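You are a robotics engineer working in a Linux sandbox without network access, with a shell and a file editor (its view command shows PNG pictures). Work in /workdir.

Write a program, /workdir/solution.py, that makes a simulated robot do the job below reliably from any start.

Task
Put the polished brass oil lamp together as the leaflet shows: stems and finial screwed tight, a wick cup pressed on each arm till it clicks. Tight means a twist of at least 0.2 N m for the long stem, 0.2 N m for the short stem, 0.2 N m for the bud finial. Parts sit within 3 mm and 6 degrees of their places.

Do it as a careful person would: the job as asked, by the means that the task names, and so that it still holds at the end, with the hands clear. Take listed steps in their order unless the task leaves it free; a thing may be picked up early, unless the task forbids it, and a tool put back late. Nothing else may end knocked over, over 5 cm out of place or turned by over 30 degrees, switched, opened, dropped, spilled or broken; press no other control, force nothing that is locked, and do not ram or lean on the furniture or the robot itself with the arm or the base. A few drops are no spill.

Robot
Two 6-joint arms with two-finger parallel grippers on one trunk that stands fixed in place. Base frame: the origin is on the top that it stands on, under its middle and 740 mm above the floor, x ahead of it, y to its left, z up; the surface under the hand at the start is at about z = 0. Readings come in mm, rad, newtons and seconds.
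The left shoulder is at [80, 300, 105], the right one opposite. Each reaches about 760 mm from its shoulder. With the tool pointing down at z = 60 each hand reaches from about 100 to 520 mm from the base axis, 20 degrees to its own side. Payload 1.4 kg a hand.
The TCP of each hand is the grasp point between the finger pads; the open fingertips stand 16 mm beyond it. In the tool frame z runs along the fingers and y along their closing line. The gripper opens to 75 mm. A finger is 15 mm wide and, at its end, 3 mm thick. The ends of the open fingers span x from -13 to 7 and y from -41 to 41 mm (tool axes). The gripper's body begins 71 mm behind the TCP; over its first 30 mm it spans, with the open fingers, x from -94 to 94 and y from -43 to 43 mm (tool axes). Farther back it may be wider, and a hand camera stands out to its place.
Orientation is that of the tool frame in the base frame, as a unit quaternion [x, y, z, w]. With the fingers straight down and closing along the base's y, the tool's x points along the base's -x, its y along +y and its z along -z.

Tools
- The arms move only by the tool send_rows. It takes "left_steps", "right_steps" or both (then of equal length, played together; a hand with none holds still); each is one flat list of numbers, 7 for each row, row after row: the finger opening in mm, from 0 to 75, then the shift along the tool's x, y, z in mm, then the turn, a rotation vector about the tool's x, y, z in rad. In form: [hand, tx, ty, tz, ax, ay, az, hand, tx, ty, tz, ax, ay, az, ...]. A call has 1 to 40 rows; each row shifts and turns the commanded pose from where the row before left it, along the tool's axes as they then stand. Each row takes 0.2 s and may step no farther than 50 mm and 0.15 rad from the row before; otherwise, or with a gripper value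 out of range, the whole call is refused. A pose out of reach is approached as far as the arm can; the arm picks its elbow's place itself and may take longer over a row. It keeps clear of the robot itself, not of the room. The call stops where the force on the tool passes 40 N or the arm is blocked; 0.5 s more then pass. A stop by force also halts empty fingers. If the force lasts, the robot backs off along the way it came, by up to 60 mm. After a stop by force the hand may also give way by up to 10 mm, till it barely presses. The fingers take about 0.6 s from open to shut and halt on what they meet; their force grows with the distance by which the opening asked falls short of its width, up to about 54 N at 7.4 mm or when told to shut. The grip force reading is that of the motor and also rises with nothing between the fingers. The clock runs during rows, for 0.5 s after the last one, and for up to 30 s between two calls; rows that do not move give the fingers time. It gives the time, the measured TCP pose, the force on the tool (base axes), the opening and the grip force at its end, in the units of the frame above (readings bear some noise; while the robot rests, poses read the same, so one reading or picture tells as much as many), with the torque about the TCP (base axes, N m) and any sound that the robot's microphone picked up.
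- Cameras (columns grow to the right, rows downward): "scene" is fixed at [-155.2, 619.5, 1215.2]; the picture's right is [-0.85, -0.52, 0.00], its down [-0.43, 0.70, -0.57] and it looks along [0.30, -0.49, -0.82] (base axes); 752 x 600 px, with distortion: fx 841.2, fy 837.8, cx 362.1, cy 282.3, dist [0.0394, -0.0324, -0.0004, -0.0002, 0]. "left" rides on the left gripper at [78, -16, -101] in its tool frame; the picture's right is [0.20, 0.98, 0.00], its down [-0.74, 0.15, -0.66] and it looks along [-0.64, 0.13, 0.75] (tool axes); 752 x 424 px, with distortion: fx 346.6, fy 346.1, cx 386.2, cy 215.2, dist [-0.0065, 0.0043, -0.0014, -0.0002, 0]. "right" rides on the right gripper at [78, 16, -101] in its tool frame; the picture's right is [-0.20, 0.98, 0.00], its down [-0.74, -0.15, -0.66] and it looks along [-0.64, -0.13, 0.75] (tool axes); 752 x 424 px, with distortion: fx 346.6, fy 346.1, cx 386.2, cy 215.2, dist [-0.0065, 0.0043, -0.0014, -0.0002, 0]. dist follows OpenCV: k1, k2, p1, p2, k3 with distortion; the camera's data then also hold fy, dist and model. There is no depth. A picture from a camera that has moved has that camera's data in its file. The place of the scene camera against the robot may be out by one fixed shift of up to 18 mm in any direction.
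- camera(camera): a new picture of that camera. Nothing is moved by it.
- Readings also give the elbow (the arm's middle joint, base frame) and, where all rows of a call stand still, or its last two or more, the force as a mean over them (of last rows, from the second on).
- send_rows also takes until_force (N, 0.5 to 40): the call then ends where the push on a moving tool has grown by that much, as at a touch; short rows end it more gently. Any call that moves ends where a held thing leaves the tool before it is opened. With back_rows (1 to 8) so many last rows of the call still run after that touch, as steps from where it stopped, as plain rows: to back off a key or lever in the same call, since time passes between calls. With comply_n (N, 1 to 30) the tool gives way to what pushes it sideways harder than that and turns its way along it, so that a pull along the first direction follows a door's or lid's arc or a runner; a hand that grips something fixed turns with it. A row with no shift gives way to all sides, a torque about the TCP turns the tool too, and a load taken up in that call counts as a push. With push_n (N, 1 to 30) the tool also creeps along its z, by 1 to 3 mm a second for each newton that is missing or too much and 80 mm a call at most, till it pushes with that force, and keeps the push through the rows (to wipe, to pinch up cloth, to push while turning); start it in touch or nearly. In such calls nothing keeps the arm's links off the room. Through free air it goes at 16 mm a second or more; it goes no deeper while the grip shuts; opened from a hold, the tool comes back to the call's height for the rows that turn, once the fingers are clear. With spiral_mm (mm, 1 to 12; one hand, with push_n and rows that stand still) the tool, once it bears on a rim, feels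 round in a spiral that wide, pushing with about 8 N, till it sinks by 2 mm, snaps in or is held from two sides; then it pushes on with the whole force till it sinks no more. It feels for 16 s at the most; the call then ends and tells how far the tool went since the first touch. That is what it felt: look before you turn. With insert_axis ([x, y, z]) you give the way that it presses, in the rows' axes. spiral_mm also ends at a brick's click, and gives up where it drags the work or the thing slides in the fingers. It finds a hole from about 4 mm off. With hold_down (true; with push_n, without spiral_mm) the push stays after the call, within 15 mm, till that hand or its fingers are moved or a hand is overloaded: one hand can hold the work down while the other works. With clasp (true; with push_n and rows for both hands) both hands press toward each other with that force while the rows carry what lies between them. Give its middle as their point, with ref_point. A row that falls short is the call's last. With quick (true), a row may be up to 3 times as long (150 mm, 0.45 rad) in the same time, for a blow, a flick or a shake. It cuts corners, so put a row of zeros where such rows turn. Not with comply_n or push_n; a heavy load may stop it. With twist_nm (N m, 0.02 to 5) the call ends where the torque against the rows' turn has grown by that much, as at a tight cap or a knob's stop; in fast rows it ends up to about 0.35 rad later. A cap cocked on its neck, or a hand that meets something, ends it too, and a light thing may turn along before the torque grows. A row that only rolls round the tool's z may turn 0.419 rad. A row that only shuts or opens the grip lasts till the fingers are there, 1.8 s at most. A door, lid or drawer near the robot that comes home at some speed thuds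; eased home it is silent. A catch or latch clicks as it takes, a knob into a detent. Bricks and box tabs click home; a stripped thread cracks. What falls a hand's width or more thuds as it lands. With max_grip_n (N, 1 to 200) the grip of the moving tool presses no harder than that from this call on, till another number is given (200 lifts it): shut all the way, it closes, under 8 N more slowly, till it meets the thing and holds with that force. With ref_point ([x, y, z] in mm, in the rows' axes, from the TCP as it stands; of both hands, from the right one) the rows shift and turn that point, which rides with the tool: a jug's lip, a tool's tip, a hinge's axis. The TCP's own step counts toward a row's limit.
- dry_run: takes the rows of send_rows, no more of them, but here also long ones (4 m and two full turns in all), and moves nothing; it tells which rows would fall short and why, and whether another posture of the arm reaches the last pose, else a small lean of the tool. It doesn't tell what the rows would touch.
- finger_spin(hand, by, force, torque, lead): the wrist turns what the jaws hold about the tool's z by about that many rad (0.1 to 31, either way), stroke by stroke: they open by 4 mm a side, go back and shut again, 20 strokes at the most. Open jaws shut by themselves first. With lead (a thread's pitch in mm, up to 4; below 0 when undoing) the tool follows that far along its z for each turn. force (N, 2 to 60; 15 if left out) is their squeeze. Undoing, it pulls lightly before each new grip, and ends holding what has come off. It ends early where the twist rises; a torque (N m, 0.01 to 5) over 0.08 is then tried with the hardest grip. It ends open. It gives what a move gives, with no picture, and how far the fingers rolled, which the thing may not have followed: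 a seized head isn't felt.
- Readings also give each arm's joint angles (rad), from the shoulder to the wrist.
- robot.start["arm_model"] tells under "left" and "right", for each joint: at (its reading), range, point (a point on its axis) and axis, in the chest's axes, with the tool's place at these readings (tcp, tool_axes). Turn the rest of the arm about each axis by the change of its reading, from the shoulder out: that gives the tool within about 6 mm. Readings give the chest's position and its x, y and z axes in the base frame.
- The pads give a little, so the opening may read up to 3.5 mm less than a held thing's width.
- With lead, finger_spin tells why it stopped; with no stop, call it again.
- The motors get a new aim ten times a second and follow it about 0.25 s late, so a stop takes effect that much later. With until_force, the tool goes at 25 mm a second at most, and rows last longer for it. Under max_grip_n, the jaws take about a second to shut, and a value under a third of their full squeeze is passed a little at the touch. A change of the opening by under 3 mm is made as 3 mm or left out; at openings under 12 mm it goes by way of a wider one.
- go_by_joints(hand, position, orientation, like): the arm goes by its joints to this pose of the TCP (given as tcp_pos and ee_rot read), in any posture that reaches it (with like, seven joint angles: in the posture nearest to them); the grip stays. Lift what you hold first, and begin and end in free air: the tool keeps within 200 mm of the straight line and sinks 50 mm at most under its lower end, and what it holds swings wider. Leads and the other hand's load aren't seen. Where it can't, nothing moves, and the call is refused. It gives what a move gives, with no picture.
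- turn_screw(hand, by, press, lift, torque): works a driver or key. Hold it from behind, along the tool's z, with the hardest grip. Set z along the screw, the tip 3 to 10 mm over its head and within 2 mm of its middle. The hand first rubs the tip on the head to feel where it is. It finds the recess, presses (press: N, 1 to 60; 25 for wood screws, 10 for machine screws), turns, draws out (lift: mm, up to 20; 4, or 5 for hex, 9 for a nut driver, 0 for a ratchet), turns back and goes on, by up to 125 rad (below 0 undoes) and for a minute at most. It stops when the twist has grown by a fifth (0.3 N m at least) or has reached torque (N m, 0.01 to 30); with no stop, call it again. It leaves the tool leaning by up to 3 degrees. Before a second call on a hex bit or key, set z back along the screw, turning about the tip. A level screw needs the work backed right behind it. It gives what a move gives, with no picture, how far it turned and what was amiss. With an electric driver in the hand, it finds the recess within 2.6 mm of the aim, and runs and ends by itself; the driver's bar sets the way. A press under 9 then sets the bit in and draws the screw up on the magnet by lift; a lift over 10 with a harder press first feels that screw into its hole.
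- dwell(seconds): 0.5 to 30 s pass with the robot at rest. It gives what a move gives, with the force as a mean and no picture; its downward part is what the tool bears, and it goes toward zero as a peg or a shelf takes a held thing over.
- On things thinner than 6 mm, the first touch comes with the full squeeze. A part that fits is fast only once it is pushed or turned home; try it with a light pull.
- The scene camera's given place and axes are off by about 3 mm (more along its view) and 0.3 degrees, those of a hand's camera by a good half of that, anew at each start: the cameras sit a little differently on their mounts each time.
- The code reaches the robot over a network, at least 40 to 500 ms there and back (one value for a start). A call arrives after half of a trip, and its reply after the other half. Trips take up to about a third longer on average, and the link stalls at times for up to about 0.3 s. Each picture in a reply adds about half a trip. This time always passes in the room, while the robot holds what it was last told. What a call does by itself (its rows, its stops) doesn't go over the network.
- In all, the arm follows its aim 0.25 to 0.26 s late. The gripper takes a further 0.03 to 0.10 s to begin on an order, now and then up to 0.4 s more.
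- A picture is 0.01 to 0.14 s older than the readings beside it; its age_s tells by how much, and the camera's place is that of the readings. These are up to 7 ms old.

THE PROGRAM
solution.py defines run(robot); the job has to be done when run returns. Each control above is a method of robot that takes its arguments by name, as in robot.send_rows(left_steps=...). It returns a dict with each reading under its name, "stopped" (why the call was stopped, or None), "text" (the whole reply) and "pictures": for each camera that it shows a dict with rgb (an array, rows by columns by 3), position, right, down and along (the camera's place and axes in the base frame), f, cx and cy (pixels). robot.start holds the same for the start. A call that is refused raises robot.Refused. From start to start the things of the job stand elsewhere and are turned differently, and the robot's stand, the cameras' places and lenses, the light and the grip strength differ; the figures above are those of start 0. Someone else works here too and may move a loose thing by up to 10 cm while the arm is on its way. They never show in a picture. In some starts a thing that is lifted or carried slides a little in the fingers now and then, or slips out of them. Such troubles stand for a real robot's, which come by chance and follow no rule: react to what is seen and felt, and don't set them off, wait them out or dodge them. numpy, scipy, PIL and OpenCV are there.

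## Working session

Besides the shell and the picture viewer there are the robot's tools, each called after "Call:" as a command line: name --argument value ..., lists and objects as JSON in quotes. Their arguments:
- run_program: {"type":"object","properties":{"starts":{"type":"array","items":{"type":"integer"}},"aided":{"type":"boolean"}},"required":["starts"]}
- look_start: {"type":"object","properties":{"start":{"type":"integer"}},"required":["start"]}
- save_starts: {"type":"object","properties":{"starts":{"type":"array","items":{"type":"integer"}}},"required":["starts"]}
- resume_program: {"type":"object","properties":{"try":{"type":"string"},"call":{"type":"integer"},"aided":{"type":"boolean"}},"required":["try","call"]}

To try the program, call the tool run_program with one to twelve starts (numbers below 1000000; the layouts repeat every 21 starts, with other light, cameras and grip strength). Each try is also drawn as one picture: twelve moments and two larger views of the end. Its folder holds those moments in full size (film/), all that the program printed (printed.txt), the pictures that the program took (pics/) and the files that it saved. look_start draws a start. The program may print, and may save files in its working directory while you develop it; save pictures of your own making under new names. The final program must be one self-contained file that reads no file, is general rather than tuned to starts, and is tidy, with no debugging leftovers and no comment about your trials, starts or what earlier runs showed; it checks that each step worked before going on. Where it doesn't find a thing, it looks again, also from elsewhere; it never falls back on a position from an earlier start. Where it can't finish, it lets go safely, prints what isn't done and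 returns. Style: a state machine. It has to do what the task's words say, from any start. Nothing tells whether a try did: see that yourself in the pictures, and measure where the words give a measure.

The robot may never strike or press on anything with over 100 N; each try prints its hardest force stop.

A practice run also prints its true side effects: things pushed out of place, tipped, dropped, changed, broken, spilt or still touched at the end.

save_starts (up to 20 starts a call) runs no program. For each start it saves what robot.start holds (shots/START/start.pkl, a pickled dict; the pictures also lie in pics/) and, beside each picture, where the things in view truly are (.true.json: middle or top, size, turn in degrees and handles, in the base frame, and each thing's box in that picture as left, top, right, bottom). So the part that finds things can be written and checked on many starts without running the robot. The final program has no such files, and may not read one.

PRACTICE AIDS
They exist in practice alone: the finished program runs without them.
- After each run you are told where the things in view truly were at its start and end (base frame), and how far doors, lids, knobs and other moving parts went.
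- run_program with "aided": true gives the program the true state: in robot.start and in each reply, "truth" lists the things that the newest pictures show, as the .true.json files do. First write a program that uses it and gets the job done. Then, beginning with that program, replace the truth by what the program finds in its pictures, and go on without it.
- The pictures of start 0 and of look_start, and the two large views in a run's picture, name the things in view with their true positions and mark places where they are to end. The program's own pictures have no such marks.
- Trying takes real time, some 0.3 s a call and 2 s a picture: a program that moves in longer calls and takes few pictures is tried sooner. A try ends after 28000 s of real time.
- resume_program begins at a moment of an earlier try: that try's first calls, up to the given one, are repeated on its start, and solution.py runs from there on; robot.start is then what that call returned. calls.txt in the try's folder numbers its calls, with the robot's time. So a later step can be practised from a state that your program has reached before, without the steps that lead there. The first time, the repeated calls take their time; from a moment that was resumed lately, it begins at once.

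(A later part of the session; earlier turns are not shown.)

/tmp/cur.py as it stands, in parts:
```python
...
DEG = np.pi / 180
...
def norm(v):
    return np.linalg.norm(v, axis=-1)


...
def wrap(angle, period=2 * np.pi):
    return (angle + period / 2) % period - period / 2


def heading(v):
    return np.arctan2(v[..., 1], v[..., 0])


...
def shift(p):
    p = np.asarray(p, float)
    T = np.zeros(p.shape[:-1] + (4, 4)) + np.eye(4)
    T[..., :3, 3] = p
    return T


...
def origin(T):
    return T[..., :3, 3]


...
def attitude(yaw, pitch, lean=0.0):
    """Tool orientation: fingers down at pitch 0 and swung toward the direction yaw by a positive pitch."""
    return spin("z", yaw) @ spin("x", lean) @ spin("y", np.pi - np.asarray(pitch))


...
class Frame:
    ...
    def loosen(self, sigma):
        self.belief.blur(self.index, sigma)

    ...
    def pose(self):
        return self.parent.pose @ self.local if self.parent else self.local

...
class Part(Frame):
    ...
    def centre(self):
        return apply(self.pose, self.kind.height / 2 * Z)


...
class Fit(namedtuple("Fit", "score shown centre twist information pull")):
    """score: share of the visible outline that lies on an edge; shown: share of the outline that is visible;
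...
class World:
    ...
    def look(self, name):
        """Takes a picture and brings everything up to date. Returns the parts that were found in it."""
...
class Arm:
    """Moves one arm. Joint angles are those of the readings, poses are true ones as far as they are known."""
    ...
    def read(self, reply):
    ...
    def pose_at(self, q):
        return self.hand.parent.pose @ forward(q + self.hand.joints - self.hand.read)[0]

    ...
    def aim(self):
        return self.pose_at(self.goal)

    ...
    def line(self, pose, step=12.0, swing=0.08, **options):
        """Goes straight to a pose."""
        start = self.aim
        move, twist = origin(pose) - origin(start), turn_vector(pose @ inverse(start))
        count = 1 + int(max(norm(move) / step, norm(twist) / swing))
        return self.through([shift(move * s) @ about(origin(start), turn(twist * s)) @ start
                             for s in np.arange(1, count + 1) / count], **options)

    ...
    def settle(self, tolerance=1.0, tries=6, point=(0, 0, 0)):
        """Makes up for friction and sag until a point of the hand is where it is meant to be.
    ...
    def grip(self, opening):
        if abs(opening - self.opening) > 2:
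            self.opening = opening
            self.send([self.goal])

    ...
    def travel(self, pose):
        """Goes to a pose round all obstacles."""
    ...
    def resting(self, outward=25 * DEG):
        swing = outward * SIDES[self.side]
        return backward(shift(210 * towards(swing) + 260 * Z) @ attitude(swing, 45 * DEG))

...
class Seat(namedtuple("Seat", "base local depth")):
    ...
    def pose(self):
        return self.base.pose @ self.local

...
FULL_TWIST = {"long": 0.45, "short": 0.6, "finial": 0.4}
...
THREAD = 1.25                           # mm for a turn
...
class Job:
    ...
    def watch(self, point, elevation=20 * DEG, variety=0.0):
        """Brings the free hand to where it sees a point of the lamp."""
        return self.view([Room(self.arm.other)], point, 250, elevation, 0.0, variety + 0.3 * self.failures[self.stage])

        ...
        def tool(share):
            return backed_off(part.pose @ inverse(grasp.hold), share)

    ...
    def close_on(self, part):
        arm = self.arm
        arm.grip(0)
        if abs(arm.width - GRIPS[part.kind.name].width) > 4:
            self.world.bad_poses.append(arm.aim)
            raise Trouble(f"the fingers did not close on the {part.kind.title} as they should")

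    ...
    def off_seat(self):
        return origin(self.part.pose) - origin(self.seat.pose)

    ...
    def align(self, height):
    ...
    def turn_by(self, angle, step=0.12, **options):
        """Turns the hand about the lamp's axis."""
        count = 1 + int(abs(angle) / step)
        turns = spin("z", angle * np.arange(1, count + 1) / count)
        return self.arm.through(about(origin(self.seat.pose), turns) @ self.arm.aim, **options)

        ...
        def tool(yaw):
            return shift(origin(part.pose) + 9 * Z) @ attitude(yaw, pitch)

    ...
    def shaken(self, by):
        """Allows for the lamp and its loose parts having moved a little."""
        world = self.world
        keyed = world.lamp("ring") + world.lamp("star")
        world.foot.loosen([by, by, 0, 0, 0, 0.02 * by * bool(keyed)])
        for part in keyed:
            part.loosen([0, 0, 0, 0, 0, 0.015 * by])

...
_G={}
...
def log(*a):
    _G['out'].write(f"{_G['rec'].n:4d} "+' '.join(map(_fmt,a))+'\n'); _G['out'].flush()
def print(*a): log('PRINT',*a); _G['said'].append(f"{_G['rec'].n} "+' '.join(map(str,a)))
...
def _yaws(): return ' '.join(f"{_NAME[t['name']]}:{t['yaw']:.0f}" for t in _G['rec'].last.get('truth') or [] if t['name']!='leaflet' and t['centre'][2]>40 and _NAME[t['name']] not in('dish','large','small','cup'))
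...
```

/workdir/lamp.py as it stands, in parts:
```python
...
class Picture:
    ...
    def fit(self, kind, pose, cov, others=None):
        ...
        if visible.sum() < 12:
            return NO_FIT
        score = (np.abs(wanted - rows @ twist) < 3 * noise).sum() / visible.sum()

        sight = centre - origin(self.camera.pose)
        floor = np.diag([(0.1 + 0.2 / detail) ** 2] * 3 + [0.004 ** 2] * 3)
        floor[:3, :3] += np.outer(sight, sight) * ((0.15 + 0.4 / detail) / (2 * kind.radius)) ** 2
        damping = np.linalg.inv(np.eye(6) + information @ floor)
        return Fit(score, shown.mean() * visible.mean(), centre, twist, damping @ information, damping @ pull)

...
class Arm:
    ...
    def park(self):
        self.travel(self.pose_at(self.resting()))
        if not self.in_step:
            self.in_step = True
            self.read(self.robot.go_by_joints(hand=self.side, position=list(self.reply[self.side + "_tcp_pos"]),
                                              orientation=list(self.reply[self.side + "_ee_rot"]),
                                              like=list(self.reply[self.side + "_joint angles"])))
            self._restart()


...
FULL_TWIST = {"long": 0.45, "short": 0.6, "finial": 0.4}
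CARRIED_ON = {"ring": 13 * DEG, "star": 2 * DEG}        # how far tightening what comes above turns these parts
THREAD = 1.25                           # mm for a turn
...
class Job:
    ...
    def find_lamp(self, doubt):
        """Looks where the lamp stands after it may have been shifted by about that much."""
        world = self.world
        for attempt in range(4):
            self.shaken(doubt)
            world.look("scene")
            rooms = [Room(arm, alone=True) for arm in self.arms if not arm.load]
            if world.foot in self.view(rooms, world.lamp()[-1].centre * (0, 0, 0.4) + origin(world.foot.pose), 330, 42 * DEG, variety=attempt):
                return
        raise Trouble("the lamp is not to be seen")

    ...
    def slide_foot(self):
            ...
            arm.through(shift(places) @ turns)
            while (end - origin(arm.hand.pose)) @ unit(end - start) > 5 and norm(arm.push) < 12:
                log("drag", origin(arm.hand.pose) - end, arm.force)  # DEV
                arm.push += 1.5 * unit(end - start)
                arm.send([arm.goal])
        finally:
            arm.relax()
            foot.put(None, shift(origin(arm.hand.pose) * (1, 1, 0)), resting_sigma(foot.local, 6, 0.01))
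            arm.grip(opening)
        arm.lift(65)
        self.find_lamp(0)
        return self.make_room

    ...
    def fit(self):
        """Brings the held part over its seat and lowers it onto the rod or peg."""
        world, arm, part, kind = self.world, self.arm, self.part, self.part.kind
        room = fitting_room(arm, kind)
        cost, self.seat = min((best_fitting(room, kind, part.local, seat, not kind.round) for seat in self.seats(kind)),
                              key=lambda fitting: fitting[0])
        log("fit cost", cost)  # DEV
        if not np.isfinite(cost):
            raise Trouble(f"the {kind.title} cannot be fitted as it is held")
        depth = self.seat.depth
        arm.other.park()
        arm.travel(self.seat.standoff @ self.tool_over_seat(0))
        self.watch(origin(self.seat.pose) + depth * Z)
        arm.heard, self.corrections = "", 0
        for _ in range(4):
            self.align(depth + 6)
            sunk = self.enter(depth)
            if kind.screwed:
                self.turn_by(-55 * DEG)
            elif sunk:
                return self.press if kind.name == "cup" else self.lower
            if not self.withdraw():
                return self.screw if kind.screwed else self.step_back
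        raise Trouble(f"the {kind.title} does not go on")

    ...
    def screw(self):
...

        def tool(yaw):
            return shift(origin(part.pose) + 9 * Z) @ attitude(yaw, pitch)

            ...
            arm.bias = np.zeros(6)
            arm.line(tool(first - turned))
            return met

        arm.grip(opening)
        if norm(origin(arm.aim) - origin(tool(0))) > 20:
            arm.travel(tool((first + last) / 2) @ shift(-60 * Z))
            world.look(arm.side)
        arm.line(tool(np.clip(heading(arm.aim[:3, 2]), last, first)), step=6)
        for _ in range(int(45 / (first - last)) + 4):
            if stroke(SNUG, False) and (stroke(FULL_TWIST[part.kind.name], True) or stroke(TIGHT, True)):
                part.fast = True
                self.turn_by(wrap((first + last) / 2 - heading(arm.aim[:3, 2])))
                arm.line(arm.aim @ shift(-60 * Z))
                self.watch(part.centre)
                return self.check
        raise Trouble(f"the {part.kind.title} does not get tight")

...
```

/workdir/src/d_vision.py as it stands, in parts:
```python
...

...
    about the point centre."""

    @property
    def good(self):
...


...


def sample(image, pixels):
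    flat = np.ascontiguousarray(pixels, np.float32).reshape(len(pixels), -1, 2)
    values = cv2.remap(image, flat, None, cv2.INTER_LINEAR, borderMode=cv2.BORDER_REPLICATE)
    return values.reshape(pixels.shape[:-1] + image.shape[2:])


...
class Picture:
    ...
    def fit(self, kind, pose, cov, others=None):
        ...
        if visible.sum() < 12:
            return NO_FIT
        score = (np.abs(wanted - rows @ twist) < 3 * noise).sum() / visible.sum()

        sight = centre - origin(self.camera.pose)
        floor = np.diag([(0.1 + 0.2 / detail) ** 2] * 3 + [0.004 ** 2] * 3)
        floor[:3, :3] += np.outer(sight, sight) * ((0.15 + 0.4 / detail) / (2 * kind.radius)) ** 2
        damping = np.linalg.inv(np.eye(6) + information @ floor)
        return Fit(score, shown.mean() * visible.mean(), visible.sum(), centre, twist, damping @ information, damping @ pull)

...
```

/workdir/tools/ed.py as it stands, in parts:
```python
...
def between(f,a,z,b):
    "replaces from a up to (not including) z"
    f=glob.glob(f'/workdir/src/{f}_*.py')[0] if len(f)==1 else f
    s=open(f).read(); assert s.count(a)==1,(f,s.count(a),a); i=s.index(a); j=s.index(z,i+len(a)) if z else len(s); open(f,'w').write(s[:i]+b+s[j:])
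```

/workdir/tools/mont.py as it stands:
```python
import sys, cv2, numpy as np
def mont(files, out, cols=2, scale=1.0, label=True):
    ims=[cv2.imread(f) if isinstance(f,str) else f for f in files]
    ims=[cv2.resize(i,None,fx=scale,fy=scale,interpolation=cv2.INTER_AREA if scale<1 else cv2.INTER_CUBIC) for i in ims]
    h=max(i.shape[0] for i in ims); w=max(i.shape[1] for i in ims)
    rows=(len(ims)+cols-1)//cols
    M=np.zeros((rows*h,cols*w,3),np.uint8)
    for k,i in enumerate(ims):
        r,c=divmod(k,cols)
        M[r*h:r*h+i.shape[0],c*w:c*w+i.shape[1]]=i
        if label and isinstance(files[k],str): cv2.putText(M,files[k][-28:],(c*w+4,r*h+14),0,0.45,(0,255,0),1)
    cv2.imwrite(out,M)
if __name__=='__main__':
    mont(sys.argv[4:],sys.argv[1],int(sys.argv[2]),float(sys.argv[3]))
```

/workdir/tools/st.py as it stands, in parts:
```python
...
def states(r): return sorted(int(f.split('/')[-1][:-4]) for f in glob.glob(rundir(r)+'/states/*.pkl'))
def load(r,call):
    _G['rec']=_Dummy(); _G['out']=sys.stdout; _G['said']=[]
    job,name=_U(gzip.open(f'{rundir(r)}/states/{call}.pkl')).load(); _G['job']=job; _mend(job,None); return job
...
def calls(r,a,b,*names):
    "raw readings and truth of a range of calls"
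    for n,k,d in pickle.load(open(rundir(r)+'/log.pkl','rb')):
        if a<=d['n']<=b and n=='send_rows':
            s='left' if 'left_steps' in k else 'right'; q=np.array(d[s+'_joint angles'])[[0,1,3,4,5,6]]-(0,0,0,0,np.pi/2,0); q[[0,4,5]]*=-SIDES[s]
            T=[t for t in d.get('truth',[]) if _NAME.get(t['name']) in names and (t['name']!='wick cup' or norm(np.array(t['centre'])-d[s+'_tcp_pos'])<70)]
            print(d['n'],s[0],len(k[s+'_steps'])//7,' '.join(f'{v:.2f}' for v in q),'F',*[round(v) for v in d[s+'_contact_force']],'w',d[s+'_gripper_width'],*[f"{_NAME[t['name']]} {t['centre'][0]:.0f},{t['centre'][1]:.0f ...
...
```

View /workdir/my/m1.png

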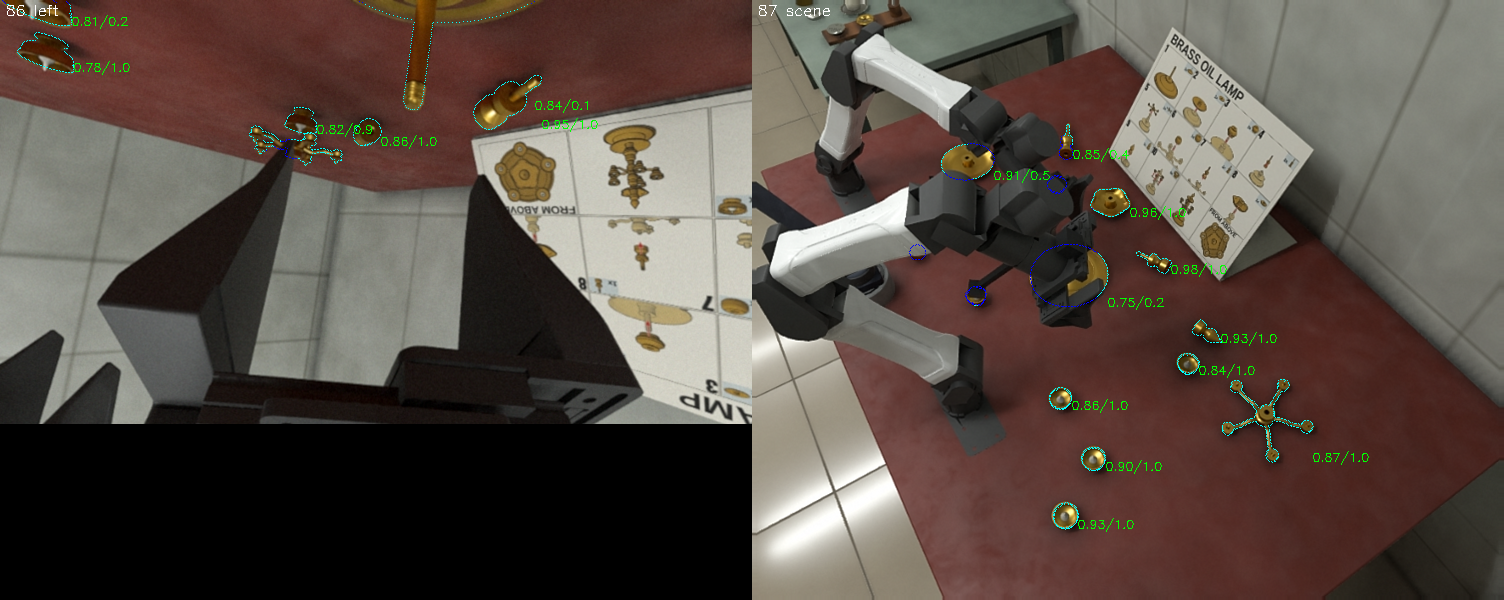

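```bash
cd /workdir && tools/e <<'E'
between('d','class Fit(','def sample(','''class Fit(namedtuple("Fit", "score shown count centre twist information pull")):
    """score: share of the visible outline that lies on an edge; shown and count: share and number of the outline's
    points that are visible; twist, information and pull describe the part's shift and turn against the camera,
    about the point centre."""

    @property
    def good(self):
        return self.score > 0.55 and (self.shown > 0.12 or self.count > 50)


NO_FIT = Fit(0.0, 0.0, 0, None, None, None, None)


''')
sub('d','shown.mean() * visible.mean(), centre','shown.mean() * visible.mean(), visible.sum(), centre')
E
grep -vE "look [lrs] " runs/031_start14/trace.txt | awk '$1>=505 && $1<=860' | cut -c1-150; grep -E "check finial| over " runs/031_start14/trace.txt; grep "stroke" runs/031_start14/trace.txt | tail -3
```

```text
 511    REPLY stopped in row 11 (left hand): the torque grew by the amount asked; the commanded pose is now the measured one None
 511 stroke 0.15 True 68.66 -0.09 -0.34 55.80 foot:-33 ring:-6 long:105 short:150
 519    REPLY stopped in row 26 (left hand): the torque grew by the amount asked; the commanded pose is now the measured one None
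 519 stroke 0.60 True 31.80 0.02 -0.60 56.00 foot:-33 ring:-22 long:90 short:118
 526 STATE check short t= cpu=51
 528 check short [ 0.3 -0.1 -0.7] 0.00 True foot:-33 ring:-22 long:90 short:118
 528 STATE choose  t= cpu=51
 528 STATE pick star t= cpu=51
 528 grasp star [399.2 291.4  10.5] left 45 0.87 True lean -0.00
 541 STATE fit star t= cpu=52
 541 fit cost 1.95
 547 align True [-7.   1.3 14.8] 0.76
 554 align True [ 0.7 -0.8 -2.2] 0.10
 560 align True [-0.2 -0.5  0.3] 0.07
 561 enter [-0.1 -1.   0.6]
 562 enter [ 1.1 -3.   0.1]
 563 enter [ 1.5 -2.7 -0.2]
 565 pull 14.81
 569 align True [ 1.8 -1.3  8.4] 3.23
 573 align True [-0.9  0.5  1.3] 0.16
 577 align True [-0.9  0.1  0.4] 0.22
 586 align True [-0.3  0.  -1.2] 0.39
 587 enter [ 0.7 -2.5 -0.2]
 588 enter [ 0.9 -2.9  0.6]
 589 enter [ 2.7 -3.2  0.3]
 591 pull 17.68
 595 align True [-4.3  2.  10.3] 0.76
 598 align True [-0.3 -0.4 -1.8] 0.41
 599 enter [ 1.  -1.4  0. ]
 600 enter [ 2.4 -3.2  0.6]
 601 enter [ 2.8 -3.4  0.3]
 603 pull 15.40
 607 align True [1.4 0.9 9.2] 0.94
 612 align True [-0.2 -0.1  0.3] 0.50
 613 enter [ 1.7 -0.5  1.5]
 614 enter [ 1.5 -2.2  1.6]
 615 enter [ 2.7 -3.1  0.7]
 617 pull 16.97
 619 PRINT fit: the star dish does not go on
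 619 STATE recover star t=1018.3 cpu=56
 620 STATE put_down star t=1019.1 cpu=56
 620 put down [415. 225.   0.] 5.04
 629 STATE choose star t= cpu=57
 629 STATE pick star t= cpu=57
 629 grasp star [419.2 228.3  10.7] left 45 0.83 True lean -0.00
 641 STATE fit star t= cpu=58
 641 fit cost 1.88
 647 align True [-5.1  0.5 19. ] 1.99
 656 align True [-2.1 -1.2  0.3] 0.85
 665 align True [ 0.3 -0.2  0.3] 0.37
 666 enter [ 0.5 -0.8 -0.1]
 667 enter [ 1.9 -3.4 -0.1]
 668 enter [ 2.5 -4.2  0.3]
 670 pull 15.43
 674 align True [ 4.4 -0.3  9.4] 2.31
 679 align True [-0.2  0.1 -0.7] 1.23
 680 enter [ 0.9 -2.9  0.3]
 681 enter [ 3.8 -5.2  0.4]
 682 enter [ 2.4 -5.9  0.3]
 684 pull 17.02
 688 align True [-0.1  1.1 11. ] 0.03
 694 align True [ 0.2  1.  -0. ] 0.48
 699 align True [-0.7  0.3 -0.6] 0.44
 700 enter [ 0.9 -0.8  1.2]
 701 enter [ 2.7 -3.6  0.6]
 702 enter [ 4.  -6.2  1.1]
 704 pull 15.46
 708 align True [ 2.8  1.2 10.4] 0.61
 714 align True [-1.  -0.2 -0.8] 0.60
 718 align True [-0.6 -0.1 -0.3] 0.07
 719 enter [ 0.6 -2.1  0.7]
 720 enter [ 1.9 -2.8  0.5]
 721 enter [ 2.1 -4.5  1.1]
 723 pull 14.19
 725 PRINT fit: the star dish does not go on
 725 STATE recover star t=1160.5 cpu=62
 726 STATE put_down star t=1161.3 cpu=62
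 726 put down [415. 225.   0.] 3.62
 735 STATE choose star t= cpu=63
 735 STATE pick star t= cpu=63
 735 grasp star [419.1 226.3  10.9] left 45 0.82 True lean -0.00
 746 STATE fit star t= cpu=64
 746 fit cost 1.82
 753 align True [ 2.  -5.5 13.3] 0.60
 759 align True [ 0.2  0.6 -0.4] 0.03
 760 enter [-0.6  0.7 -9.3]
 760 STATE lower star t=1206.8 cpu=65
 764 lowered [ 0.4 -0.5 -0.9]
 766 STATE step_back star t=1212.0 cpu=65
 767 STATE check star t=1213.5 cpu=65
 769 check star [ 0.1  0.1 -1. ] 2.12 False foot:-33 ring:-22 star:-17 long:90 short:119
 769 STATE grip_again star t= cpu=65
 781 STATE lower star t=1233.4 cpu=66
 785 lowered [-0.2 -0.5 -0.6]
 787 STATE step_back star t=1237.5 cpu=66
 788 STATE check star t=1238.9 cpu=66
 790 check star [-0.2  0.  -0.8] 0.12 False foot:-33 ring:-22 star:-19 long:90 short:119
 790 STATE choose  t= cpu=67
 790 STATE pick finial t= cpu=67
 790 grasp finial [ 538.9 -314.4   13.1] right 85 2.88 True lean -7.96
 804 STATE fit finial t= cpu=67
 804 fit cost 2.62
 810 align True [ 3.8  2.5 18.6] 1.48
 816 align True [ 0.1  0.5 -0.2] 0.38
 817 enter [ 0.2  0.7 -1.9]
 818 enter [ 0.3  0.9 -2.3]
 819 enter [ 0.4  0.5 -2.4]
 822 pull 0.95
 825 STATE screw finial t=1296.4 cpu=68
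 826 stroke 113.57 -6.43 55.00
 834 stroke 0.15 False 120.08 0.07 7.36 56.20 foot:-33 ring:-22 star:-19 long:90 short:119 finial:86
 843 stroke 0.15 False 120.31 0.06 6.94 56.40 foot:-33 ring:-22 star:-19 long:90 short:119 finial:-36
 852 stroke 0.15 False 120.72 0.08 6.42 56.00 foot:-33 ring:-22 star:-19 long:90 short:119 finial:-154
1008 STATE check finial t= cpu=79
1010 check finial [ 0.4  0.1 -0.3] 0.00 True foot:-33 ring:-22 star:-11 long:90 short:117 finial:-112
1279 over ['large'] 10.46 foot:-33 ring:-22 star:-11 long:90 short:117 finial:-111
1305 STATE check finial t= cpu=110
1307 check finial [ 0.2 -0.1 -0.5] -0.00 True foot:-33 ring:-22 star:-12 long:90 short:117 finial:-113
1313 over ['large'] 9.77 foot:-33 ring:-22 star:-12 long:90 short:117 finial:-113
1280 stroke 3.57 -116.43 55.00
1290 stroke 0.15 True 6.38 -0.01 -0.44 55.80 foot:-33 ring:-22 star:-10 long:90 short:119 finial:-111
1298 stroke 0.40 True 8.46 -0.04 -0.48 55.50 foot:-33 ring:-22 star:-12 long:90 short:117 finial:-113
```

```bash
cd /workdir && awk '$1>=850 && $1<=1010' runs/031_start14/trace.txt | grep " stroke" | cut -c1-110 | awk '{print $1,$3,$4,$5,$7,$11,$12,$13,$14}'; tools/tr 31.14 545 563 f | cut -c1-160; tools/tr 31.14 697 700 f | cut -c1-160;  tools/tr 31.14 750 760 f | cut -c1-160; python tools/st.py 31.14 559 560 611 612
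```

```text
852 0.15 False 120.72 6.42 star:-19 long:90 short:119 finial:-154
861 0.15 False 120.47 5.97 star:-19 long:90 short:119 finial:86
870 0.15 False 120.65 5.53 star:-19 long:90 short:119 finial:-35
879 0.15 False 120.24 5.09 star:-19 long:90 short:119 finial:-152
888 0.15 False 120.61 4.65 star:-19 long:90 short:119 finial:87
897 0.15 False 120.53 4.24 star:-19 long:90 short:119 finial:-35
907 0.15 False 120.55 3.82 star:-19 long:90 short:119 finial:-152
916 0.15 False 120.13 3.40 star:-19 long:90 short:119 finial:88
925 0.15 False 120.77 2.98 star:-19 long:90 short:119 finial:-34
935 0.15 False 121.01 2.56 star:-19 long:90 short:119 finial:-152
944 0.15 False 120.70 2.13 star:-19 long:90 short:119 finial:87
953 0.15 False 120.27 1.71 star:-19 long:90 short:119 finial:-35
963 0.15 False 120.37 1.29 star:-18 long:90 short:119 finial:-152
973 0.15 False 120.78 0.87 star:-15 long:90 short:119 finial:87
983 0.15 False 121.03 0.44 star:-14 long:90 short:119 finial:-36
993 0.15 True 70.17 0.01 star:-10 long:90 short:119 finial:-102
1001 0.40 True 9.78 -0.25 star:-11 long:90 short:117 finial:-112
 545 look r n=4 leads=3 | star 0.56/0.6 err [-7.4 3.3 0.2] tilt 0/0 | foot 0.00/0.0 err [-4.9 2.5 -0.6] tilt 0/0
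 546 look r n=4 leads=3 | star 0.68/0.5 err [-11.2 5.7 2.6] tilt 1/0 | foot 0.00/0.0 err [-4.9 2.4 -0.6] tilt 0/0
 547 look l n=3 leads=3 | star 0.73/0.8 err [-10.7 5.7 1.8] tilt 1/0 | foot 0.00/0.0 err [-4.9 2.4 -0.6] tilt 0/0
 547 align True [-7. 1.3 14.8] 0.76
 553 look r n=4 leads=3 | star 0.75/0.7 err [-10. 6.3 1.2] tilt 0/1 | foot 0.00/0.0 err [-4.9 2.4 -0.6] tilt 0/0
 554 look l n=4 leads=3 | star 0.69/0.8 err [-10.1 5.8 0.8] tilt 0/1 | foot 0.00/0.0 err [-4.9 2.4 -0.6] tilt 0/0
 554 align True [0.7 -0.8 -2.2] 0.10
 559 look r n=4 leads=3 | star 0.73/0.7 err [-10.2 5.3 1.2] tilt 0/1 | foot 0.00/0.0 err [-4.9 2.4 -0.6] tilt 0/0
 560 look l n=3 leads=3 | star 0.71/0.8 err [-10. 5.1 1.2] tilt 0/1 | foot 0.00/0.0 err [-4.8 2.4 -0.6] tilt 0/0
 560 align True [-0.2 -0.5 0.3] 0.07
 561 enter [-0.1 -1. 0.6]
 562 enter [1.1 -3. 0.1]
 563 enter [1.5 -2.7 -0.2]
 698 look r n=4 leads=3 | star 0.66/0.6 err [-9. 4.1 1.7] tilt 0/1 | foot 0.00/0.0 err [-4.8 2.6 -0.6] tilt 0/0
 699 look l n=4 leads=3 | star 0.77/0.8 err [-9.2 4.2 1.4] tilt 0/1 | foot 0.00/0.0 err [-4.8 2.7 -0.6] tilt 0/0
 699 align True [-0.7 0.3 -0.6] 0.44
 700 enter [0.9 -0.8 1.2]
 751 look r n=7 leads=3 | star 0.97/0.7 err [-4. 3.9 -0.5] tilt 0/0 | foot 0.00/0.0 err [-5.5 3.1 -0.6] tilt 0/0
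 752 look r n=7 leads=3 | star 0.96/0.7 err [-3.7 1.8 -0.5] tilt 1/0 | foot 0.00/0.0 err [-5.6 3. -0.6] tilt 0/0
 753 look l n=3 leads=3 | star 0.82/0.8 err [-4.5 1.8 -0.8] tilt 1/0 | foot 0.00/0.0 err [-5.6 3.1 -0.6] tilt 0/0
 753 align True [2. -5.5 13.3] 0.60
 758 look r n=7 leads=3 | star 0.88/0.6 err [-5.6 2.1 -0.2] tilt 0/0 | foot 0.00/0.0 err [-5.6 3.1 -0.6] tilt 0/0
 759 look l n=4 leads=3 | star 0.80/0.8 err [-5.3 2.7 -0.5] tilt 0/0 | foot 0.00/0.0 err [-5.7 2.9 -0.6] tilt 0/0
 759 align True [0.2 0.6 -0.4] 0.03
 760 enter [-0.6 0.7 -9.3]
 760 STATE lower star t=1206.8
```

View /workdir/my/m1.png

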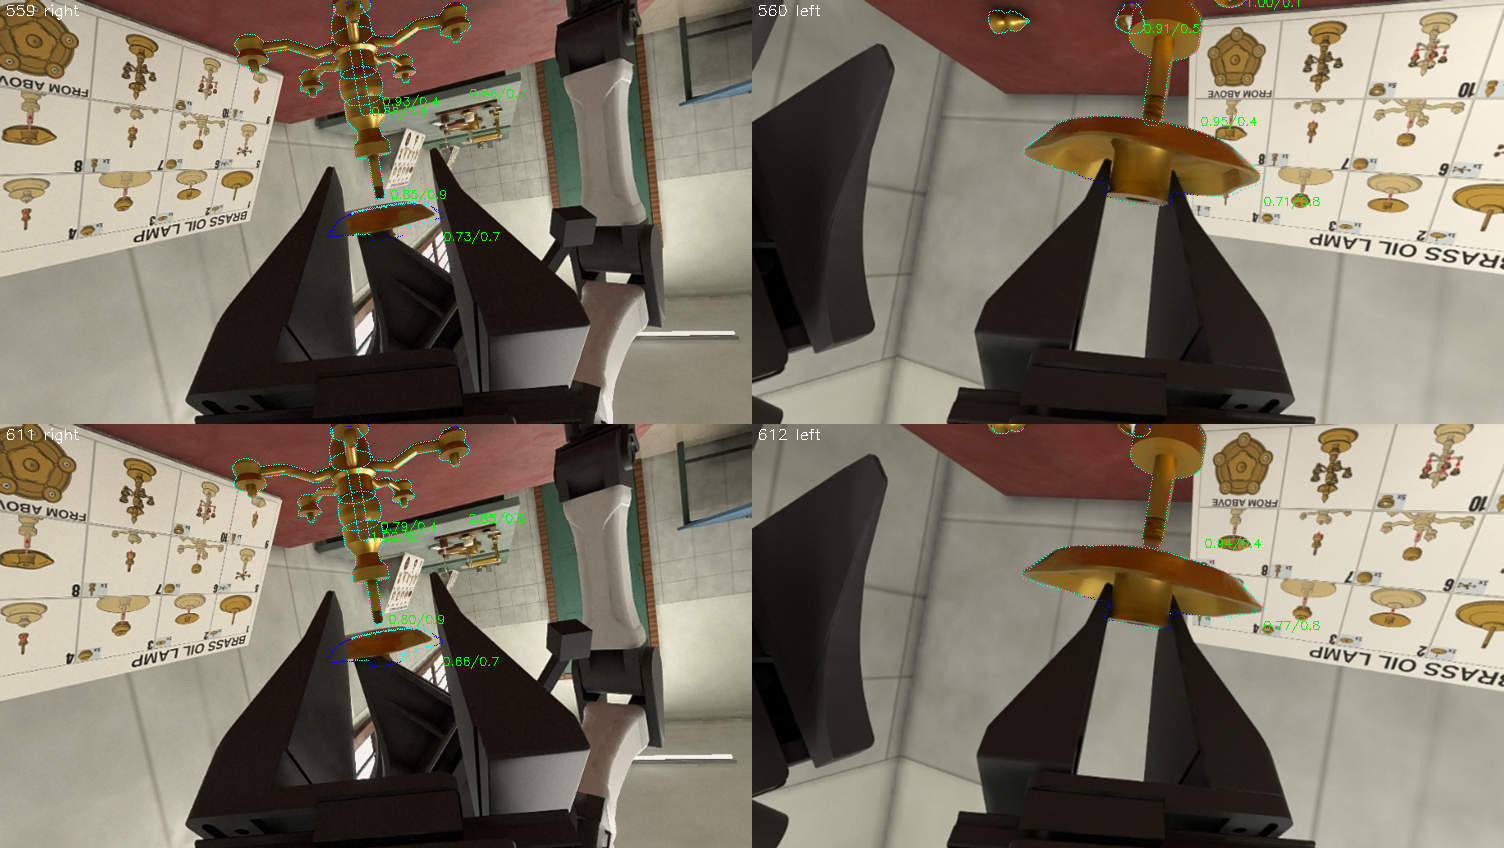

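```bash
cd /workdir && cat > tools/twists.py <<'E'
"star-ring twist (truth) at: last star check (est), 5 strokes before snug, snug, tight, look_over (est); short's turn in its tightening"
import sys,glob,re
def w(a): return (a+36)%72-36
for f in sorted(sum([glob.glob(f'/workdir/runs/{int(r):03d}_*/trace.txt') for r in sys.argv[1:]],[])):
    L=[l for l in open(f) if 'ring:' in l]
    Y=lambda l:{k:int(v) for k,v in re.findall(r'(\w+):(-?\d+)',l)}
    tw=lambda l:w(Y(l)['star']-Y(l)['ring']) if 'star:' in l else None
    c=[l for l in L if 'check star' in l]; s=[l for l in L if ' stroke ' in l and 'finial:' in l]; o=[l for l in L if ' over ' in l]
    if not c or not s: continue
    k=[i for i,l in enumerate(s) if 'True' in l][0]
    sh=[l for l in L if ' stroke ' in l and 'finial:' not in l and 'short:' in l]; j=[i for i,l in enumerate(sh) if 'True' in l][0]
    print(f.split('/')[-2],'check',tw(c[-1]),'est %.1f'%(float(c[-1].split(']')[1].split()[0])+2*(f.split('/')[-2]>'031')),'| before',tw(s[k-5]),'snug',tw(s[k]),'then',[(l.split()[2],l.split()[3][0],round(float(l.split()[4])),tw(l),Y(l)['short']-Y(s[k])['short']) for l in s[k+1:k+3]],
      '| over',[(tw(l),l.split(']')[1].split()[0]) for l in o[:1]],'| short',[(l.split()[2],l.split()[3][0],round(float(l.split()[4])),Y(l)['short']-Y(sh[j])['short'],Y(l)['long']-Y(sh[j])['long'],Y(l)['foot']-Y(sh[j])['foot']) for l in sh[j+1:]])
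E
python tools/twists.py 30 31; grep -v " OK " /tmp/km2.txt; wc -l /tmp/km2.txt
```

```text
030_start1 check 2 est 1.7 | before 2 snug 2 then [('0.40', 'T', 15, -3, -5)] | over [(-3, '1.10')] | short [('0.60', 'F', 55, -23, -9, 0), ('0.28', 'T', 14, -24, -9, 0)]
030_start10 check 0 est 0.7 | before 1 snug 1 then [('0.40', 'T', 29, -1, -2)] | over [] | short [('0.60', 'T', 36, -29, -9, 0)]
030_start11 check 0 est 0.5 | before 1 snug 1 then [('0.40', 'T', 26, 0, -1)] | over [(1, '-0.89')] | short [('0.60', 'T', 36, -31, -9, 0)]
030_start4 check -1 est -2.0 | before -1 snug -1 then [('0.40', 'T', 8, -3, -2)] | over [] | short [('0.60', 'T', 32, -26, -11, 0)]
030_start6 check -1 est 0.1 | before -1 snug -1 then [('0.40', 'T', 11, -2, -2)] | over [] | short [('0.60', 'T', 41, -30, -11, -1)]
030_start9 check 2 est 1.7 | before 2 snug 3 then [('0.40', 'T', 13, 1, -2)] | over [(2, '-0.64')] | short [('0.60', 'F', 55, -35, -19, -1), ('0.28', 'T', 0, -35, -19, -1)]
031_start10 check 3 est 1.8 | before 3 snug 3 then [('0.40', 'T', 10, 1, -3)] | over [(0, '-2.29')] | short [('0.60', 'T', 35, -28, -11, 0)]
031_start12 check 1 est 0.8 | before 1 snug 2 then [('0.40', 'T', 16, 1, -2)] | over [(2, '3.62')] | short [('0.60', 'T', 28, -26, -9, 0)]
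031_start13 check 3 est 3.3 | before 3 snug 3 then [('0.40', 'T', 10, 2, -2)] | over [(2, '2.15')] | short [('0.60', 'T', 40, -30, -12, 0)]
031_start14 check 3 est 2.1 | before 3 snug 11 then [('0.40', 'T', 10, 11, -2), ('0.15', 'T', 6, 12, 0)] | over [(11, '10.46')] | short [('0.60', 'T', 32, -32, -15, 0)]
031_start2 check 3 est 2.4 | before 3 snug 3 then [('0.40', 'T', 20, 3, -1)] | over [(3, '2.92')] | short [('0.60', 'T', 37, -35, -13, 0)]
031_start20 check 3 est 2.2 | before 3 snug 1 then [('0.40', 'T', 9, 0, -1)] | over [(0, '0.34')] | short [('0.60', 'F', 55, -34, -15, -1), ('0.28', 'T', 0, -34, -15, -1)]
031_start3 check 0 est 0.3 | before 0 snug -1 then [('0.40', 'T', 15, -4, -4)] | over [(-4, '-0.42')] | short [('0.60', 'F', 55, -39, -20, 0), ('0.28', 'T', 1, -38, -19, 0)]
031_start4 check 4 est 3.6 | before 4 snug 4 then [('0.40', 'T', 13, 3, -2)] | over [(3, '0.21')] | short [('0.60', 'T', 34, -31, -12, 0)]
031_start6 check 1 est 0.0 | before 1 snug 1 then [('0.40', 'T', 8, -4, -4)] | over [(-3, '2.02')] | short [('0.60', 'T', 45, -35, -15, 0)]
15 /tmp/km2.txt
```

```bash
cd /workdir && tools/e <<'E'
sub('h','"star": 2 * DEG}','"star": 2.7 * DEG}')
sub('h','stroke(FULL_TWIST[part.kind.name], True)','stroke(self.twists[part.kind.name], True)')
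between('h','        def tool(yaw):','        arm.grip(opening)\n        if norm(origin(arm.aim)','''        def tool(yaw, above=0.0):
            return shift(origin(part.pose) + (9 + above) * Z) @ attitude(yaw, pitch)

        def stroke(twist, slow):
            """Turns the part clockwise and lets go. Returns whether it met the twist."""
            self.turn_by(wrap(first - heading(arm.aim[:3, 2])))
            world.look(arm.side)
            arm.line(tool(first))
            arm.settle(1.2 if slow else 2.0, tries=4 if slow else 2)
            self.close_on(part)
            bias = arm.bias
            met = self.turn_by(-min(first - last, 0.99 if slow else np.pi), 0.025 if slow else 0.12, twist_nm=twist)
            turned = wrap(first - heading(arm.hand.pose[:3, 2]))
            log("stroke", twist, met, turned / DEG, arm.torque[2], self.off_seat()[2], arm.reply[arm.side + "_gripper_force"], _yaws())  # DEV
            arm.grip(opening)
            part.local = shift(-THREAD * turned / (2 * np.pi) * Z) @ part.local
            self.shaken(2.0 if met or slow else 0.5)
            world.look(arm.side)
            arm.bias = bias
            arm.line(tool(first - turned, 6))
            return met

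''')
sub('h','last, first)), step=6)','last, first), 3), step=6)')
sub('h','''        for _ in range(4):
            self.align(depth + 6)
''','''        for attempt in range(4):
            if attempt:
                self.watch(origin(self.seat.pose) + depth * Z, 25 * DEG, 4.0)
                part.loosen([5, 1, 5, 0, 0, 0])
            self.align(depth + 6)
''')
sub('f','''        self.travel(self.pose_at(self.resting()))
''','''        self.travel(self.pose_at(self.resting()))
        if not self.load:
            self.grip(75)
''')
E
tools/tr 31.6 958 996 | cut -c1-130; tools/py <<'E'
calls('31.6',962,972,'cup')
calls('31.14',1198,1209,'cup')
E
```

```text
 961 look r n=1 leads=2 | cup 0.83/1.0 err [12.2 -1.8 -0.3] tilt 0/0
 964 look r n=1 leads=2 | cup 0.84/1.0 err [12.2 -1.8 -0.3] tilt 0/0
 969 look r n=1 leads=2 | cup 0.64/1.0 err [12.1 -1.8 -0.3] tilt 0/0
 971 PRINT pick: the fingers did not get round the wick cup
 971 STATE recover cup t=1833.3
 973 STATE choose cup t=1836.1
 973 STATE pick cup t=1836.1
 973 grasp cup [554.1 70.2 10.7] right 45 2.45 True lean 0.00
 975 look r n=1 leads=2 | cup 0.87/1.0 err [13.7 -3.1 -0.3] tilt 0/0
 979 look r n=1 leads=2 | cup 0.85/1.0 err [13.2 -2.3 -0.3] tilt 0/0
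 981 PRINT pick: the fingers did not get round the wick cup
 981 STATE recover cup t=1846.8
 983 STATE choose cup t=1849.6
 983 STATE pick cup t=1849.6
 983 grasp cup [555.2 69.7 10.7] left 45 3.51 True lean 0.00
 986 look l n=1 leads=2 | cup 0.86/1.0 err [11.6 -1.7 -0.3] tilt 0/0
 989 look l n=1 leads=2 | cup 0.85/1.0 err [11.3 -1.3 -0.3] tilt 0/0
 994 look l n=1 leads=2 | cup 0.81/1.0 err [11.3 -0.6 -0.3] tilt 0/0
962 r 1 0.58 0.80 1.15 0.47 -0.32 -0.30 F -5 -4 0 w 57.0 cup 542,72,0 y64 t0
963 r 1 0.57 0.83 1.12 0.49 -0.32 -0.30 F 1 0 0 w 57.0 cup 542,72,0 y64 t0
965 r 6 0.58 0.90 1.10 0.44 -0.32 -0.30 F -7 -4 2 w 57.0 cup 542,72,0 y64 t0
966 r 1 0.58 0.90 1.10 0.43 -0.31 -0.29 F 5 2 0 w 57.0 cup 542,72,0 y64 t0
967 r 1 0.58 0.90 1.09 0.43 -0.31 -0.29 F -2 -1 1 w 57.0 cup 542,72,0 y64 t0
968 r 1 0.58 0.90 1.10 0.43 -0.31 -0.29 F 5 2 2 w 57.0 cup 542,72,0 y64 t0
970 r 1 0.58 0.90 1.10 0.42 -0.31 -0.29 F 2 1 0 w 57.0 cup 542,72,0 y64 t0
971 r 1 0.58 0.90 1.10 0.43 -0.31 -0.29 F -5 -3 1 w 57.0 cup 542,72,0 y64 t0
972 r 1 0.59 0.89 1.13 0.41 -0.31 -0.29 F 3 0 3 w 57.0 cup 542,72,0 y64 t0
1198 r 10 -0.43 -0.63 1.84 1.15 -0.00 0.00 F 0 0 1 w 57.4
1199 l 24 -0.86 0.58 0.69 0.70 -0.43 -0.12 F 3 -3 3 w 74.9
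1200 l 9 -1.10 0.58 1.01 0.59 -0.21 -0.33 F 2 -4 1 w 74.9
1201 l 7 -1.27 0.83 1.04 0.45 -0.26 -0.22 F 1 0 0 w 74.9
1203 l 1 -1.27 0.85 1.04 0.42 -0.26 -0.22 F 0 2 -1 w 57.1 cup 295,-279,0 y-23 t0
1204 l 1 -1.27 0.87 1.01 0.44 -0.26 -0.22 F 0 2 0 w 57.1 cup 295,-279,0 y-23 t0
1206 l 6 -1.27 0.92 1.01 0.38 -0.26 -0.22 F -1 2 1 w 57.1 cup 295,-279,0 y-23 t0
1207 l 1 -1.27 0.93 1.00 0.38 -0.26 -0.22 F 0 -4 3 w 56.9 cup 295,-279,0 y-23 t0
1208 l 1 -1.27 0.93 1.00 0.39 -0.27 -0.22 F -1 3 2 w 56.9 cup 295,-279,0 y-23 t0
1209 l 1 -1.27 0.91 1.04 0.35 -0.27 -0.22 F 1 -5 2 w 57.1 cup 295,-279,0 y-23 t0
```

```bash
cd /workdir && cat > /tmp/se.py <<'E'
_send=Arm.send
def send2(self,path,**o):
    before=self.hand.read.copy(); s0=self.sent.copy()
    r=_send(self,path,**o)
    f=lambda v:' '.join('%4d'%round(x*1000) for x in v)
    print(_G['rec'].n,len(path),'dcmd',f(self.sent-s0) if len(path)==1 else ' '*29,'| dq',f(self.hand.read-before) if len(path)==1 else ' '*29,'| err',f(self.hand.read-self.goal),(origin(self.hand.pose)-origin(self.aim)))
    return r
Arm.send=send2
E
(cat /tmp/se.py; echo "replay('31.6',[982],start=958)"; echo "replay('31.14',[1217],start=max(n for n in states('31.14') if n<1200))") | tools/py 2>&1 | cut -c1-170
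```

```text
Traceback (most recent call last):
  File "/tmp/snip_7868.py", line 10, in <module>
    replay('31.6',[982],start=958)
    ~~~~~~^^^^^^^^^^^^^^^^^^^^^^^^
  File "<string>", line 58, in replay
FileNotFoundError: [Errno 2] No such file or directory: '/workdir/runs/031_start6/states/958.pkl'
```

```bash
cd /workdir && (cat /tmp/se.py; echo "replay('31.6',[961,982])"; echo "replay('31.14',[1200,1217])") | tools/py 2>&1 | cut -c1-170
```

```text
956 4 dcmd                               | dq                               | err   -7   11  -11   17  -10  -14 [-1.3  0.  -1.3]
957 10 dcmd                               | dq                               | err    2   15  -15    8   -4    2 [2.4 0.3 0.6]
958 10 dcmd                               | dq                               | err   -7    4   -6   -2  -14   -5 [0.9 1.  1.8]
959 1 dcmd    0    0    0    0    0    0 | dq    0    0    0    0    0    0 | err   -7    4   -6   -2  -14   -5 [0.9 1.  1.8]
960 14 dcmd                               | dq                               | err    4  586  387 -768  -89  -57 [ 140.8  108.  -320.6]
960 15 dcmd                               | dq                               | err   11  -28   68  -28    5    0 [-10.7  -0.4  -6.9]
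962 1 dcmd    2   20    4  -32    4    3 | dq    0   13    2  -34   -3    1 | err    9  -35   67  -30   -2   -2 [-9.9  0.3 -1.5]
963 1 dcmd   -8   30  -30   27    2    1 | dq   -9   35  -33   25    0   -1 | err    0    0   34   -5   -2   -3 [ -6.   -3.6 -12.1]
965 6 dcmd                               | dq                               | err   -2   -2   18   10   -7   -8 [-4.8 -4.  -6.4]
966 1 dcmd    2    0    0   -9    6    7 | dq    4    2   -5   -7    7    7 | err    2    0   13    3    0   -1 [-3.6 -1.4 -5. ]
967 1 dcmd   -1    0    0   -2    0    1 | dq   -2    5   -5    0    0    0 | err    0    5    8    3    0   -1 [-2.2 -1.9 -6. ]
968 1 dcmd    0   -3    0   -2    0    1 | dq    0   -3    5   -9    2    2 | err    0    2   13   -6    2    1 [-1.4 -1.6 -5.1]
970 1 dcmd    3   -2    0   -1   -1    0 | dq    2    0    2   -2    0    0 | err   -1    3   14   -8    3    0 [-1.2 -2.3 -6.5]
971 1 dcmd    1   -3    0    7   -3    0 | dq    0    0   -2    9    0    2 | err   -1    3   12    1    3    2 [-2.4 -3.  -6.9]
pick: the fingers did not get round the wick cup
972 1 dcmd    4  -20   42  -20   -2   -8 | dq    5  -16   33  -26    5   -2 | err    5  -16   33  -26    5   -2 [-2.6  0.8  0.1]
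973 4 dcmd                               | dq                               | err    9  -11   46  -23    4    0 [-7.3  1.  -8.1]
974 5 dcmd                               | dq                               | err   11  -31   57  -27    1   -1 [-7.6  2.5 -0.3]
976 2 dcmd                               | dq                               | err    9  -25   50  -19   -3   -8 [-7.6  1.7 -1.7]
977 1 dcmd   -8   22  -30   17    3    8 | dq   -7   19  -25   17    3    9 | err    2   -6   25   -2    0    1 [-4.5 -1.5 -5.5]
978 1 dcmd   -1    4    0    1    0    0 | dq    2   -2    7   -9    0    0 | err    4   -8   32  -11    0    1 [-4.8 -0.3 -5.9]
980 6 dcmd                               | dq                               | err    1  -14   38   -9    5    6 [-4.8 -2.8 -4.6]
981 1 dcmd   -1    4    0    9   -4   -5 | dq    0   11  -17   14   -3   -7 | err    1   -3   21    5    2   -1 [-4.8 -2.6 -6.2]
pick: the fingers did not get round the wick cup
982 1 dcmd   11  -33   51  -22    4   -4 | dq    5  -21   42  -31    7   -2 | err    5  -21   42  -31    7   -2 [-2.2  0.8  0.1]
1198 10 dcmd                               | dq                               | err    3    6   -2   -2   -2    2 [ 1.7  0.4 -0. ]
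1199 1 dcmd    0    0    0    0    0    0 | dq    2   -2   -2    2    2    0 | err    5    4   -4    0    0    2 [1.2 0.7 0.8]
1200 11 dcmd                               | dq                               | err -498 1003 -513 -359   47 -196 [  27.4 -363.3 -156.3]
1201 14 dcmd                               | dq                               | err -147  570  -39 -158 -183 -181 [ -16.3  -99.6 -269.1]
1201 12 dcmd                               | dq                               | err    2  -14   50  -22    5   -3 [-1.7  5.6 -7.9]
1203 2 dcmd                               | dq                               | err    3  -22   49  -25    5    2 [-0.6  4.9 -2.7]
1204 1 dcmd   -2   20  -30   22   -5   -2 | dq    0   21  -26   18    0    0 | err    3   -1   23   -7    5    2 [-0.2  3.9 -7.3]
1206 6 dcmd                               | dq                               | err   -1  -12   30   -6    2    0 [-2.2  4.3 -3.3]
1207 1 dcmd    1   10    0    6   -2    0 | dq    0    4   -7    4   -1    4 | err   -1   -8   23   -2    1    4 [-1.8  4.  -3.6]
1208 1 dcmd    1    0    0    2    0   -3 | dq    0    2    0    2   -2   -4 | err   -1   -6   23    0   -1    0 [-1.8  4.6 -5. ]
pick: the fingers did not get round the wick cup
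1209 1 dcmd    0  -36   53  -30    5    4 | dq    0  -18   35  -37    0    2 | err    0  -18   35  -37    0    2 [ 0.2 -0.5  2.2]
1210 4 dcmd                               | dq                               | err    4   -4   40  -19    5    5 [  0.5   5.2 -10.1]
1211 5 dcmd                               | dq                               | err    4  -27   61  -32    5    7 [ 0.5  4.8 -3.1]
1213 2 dcmd                               | dq                               | err    4  -32   71  -41    7    9 [ 0.1  4.5 -2.7]
1214 1 dcmd   -3   29  -30   36   -7   -8 | dq   -3   32  -30   40   -8  -12 | err    1    0   41   -1   -1   -3 [ -1.6   8.1 -14.6]
1216 6 dcmd                               | dq                               | err   -4  -12   25   12   -1   -2 [-4.   5.8 -3. ]
1217 1 dcmd    3    1    0  -11    1    2 | dq    0    4   -5    0    0    0 | err   -4   -8   20   12   -1   -2 [-3.8  5.1 -3.6]
pick: the fingers did not get round the wick cup
```

```bash
cd /workdir && tools/py <<'E' 2>&1 | cut -c1-200
for s in (2,3,4,6,10,12,13,14,20):
    r=f'31.{s}'; B=[];C=[]
    for n in states(r)[::2]:
        job=load(r,n); a=job.arm
        if a.bias.any(): B.append(np.abs(a.bias)); C.append(norm(origin(a.pose_at(a.goal+a.bias))-origin(a.aim)))
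    print(s,len(B),'med',np.median(B,0)*1000,'max',np.max(B,0)*1000,'cart',np.percentile(C,[50,90,100]))
E
grep -v " OK " /tmp/km2.txt; wc -l /tmp/km2.txt
```

```text
2 15 med [4.1 3.6 4.1 7.9 1.8 5.3] max [21.5 19.1 15.4 13.2  9.5 18.8] cart [2.8 5.6 6.8]
3 15 med [1.9 4.  3.1 5.  2.6 4. ] max [ 9.9 12.7 16.1  9.3  8.2 14.9] cart [1.9 2.9 3.6]
4 12 med [ 2.1  4.1 10.   5.7  3.2  1.6] max [ 5.5 10.6 13.  10.7  6.9  6.5] cart [2.7 4.4 5. ]
6 13 med [3.6 5.7 7.  5.7 3.2 2.6] max [18.2 15.1 15.4 16.4 11.1  8.4] cart [2.6 5.3 6.2]
10 14 med [5.1 4.2 2.8 5.7 2.4 1.1] max [10.  17.6 30.  26.5  9.8  8.6] cart [2.7 4.5 5.5]
12 14 med [3.7 5.  6.  4.8 4.5 2.7] max [ 6.2 13.9 15.  15.   7.   8.5] cart [2.9 5.5 5.8]
13 11 med [4.2 6.6 2.2 4.2 4.1 2.9] max [ 8.8  9.2 15.6 13.   9.2  7.6] cart [2.6 3.6 4.8]
14 15 med [5.5 3.4 5.9 5.3 3.2 9. ] max [13.7 10.6 19.2 16.1 10.4 18.5] cart [3.4 4.8 4.9]
20 12 med [3.2 3.5 4.8 7.  2.3 3.4] max [ 9.   8.6 24.9 15.3  6.2  7.6] cart [2.7 3.4 4.2]
62 FAIL 6 ('finial', array([   7., -114.,   13.]), 94) puts 2 cpu 23 {'pick: the bud finial cannot be gripped where it lies': 6}
39 /tmp/km2.txt
```

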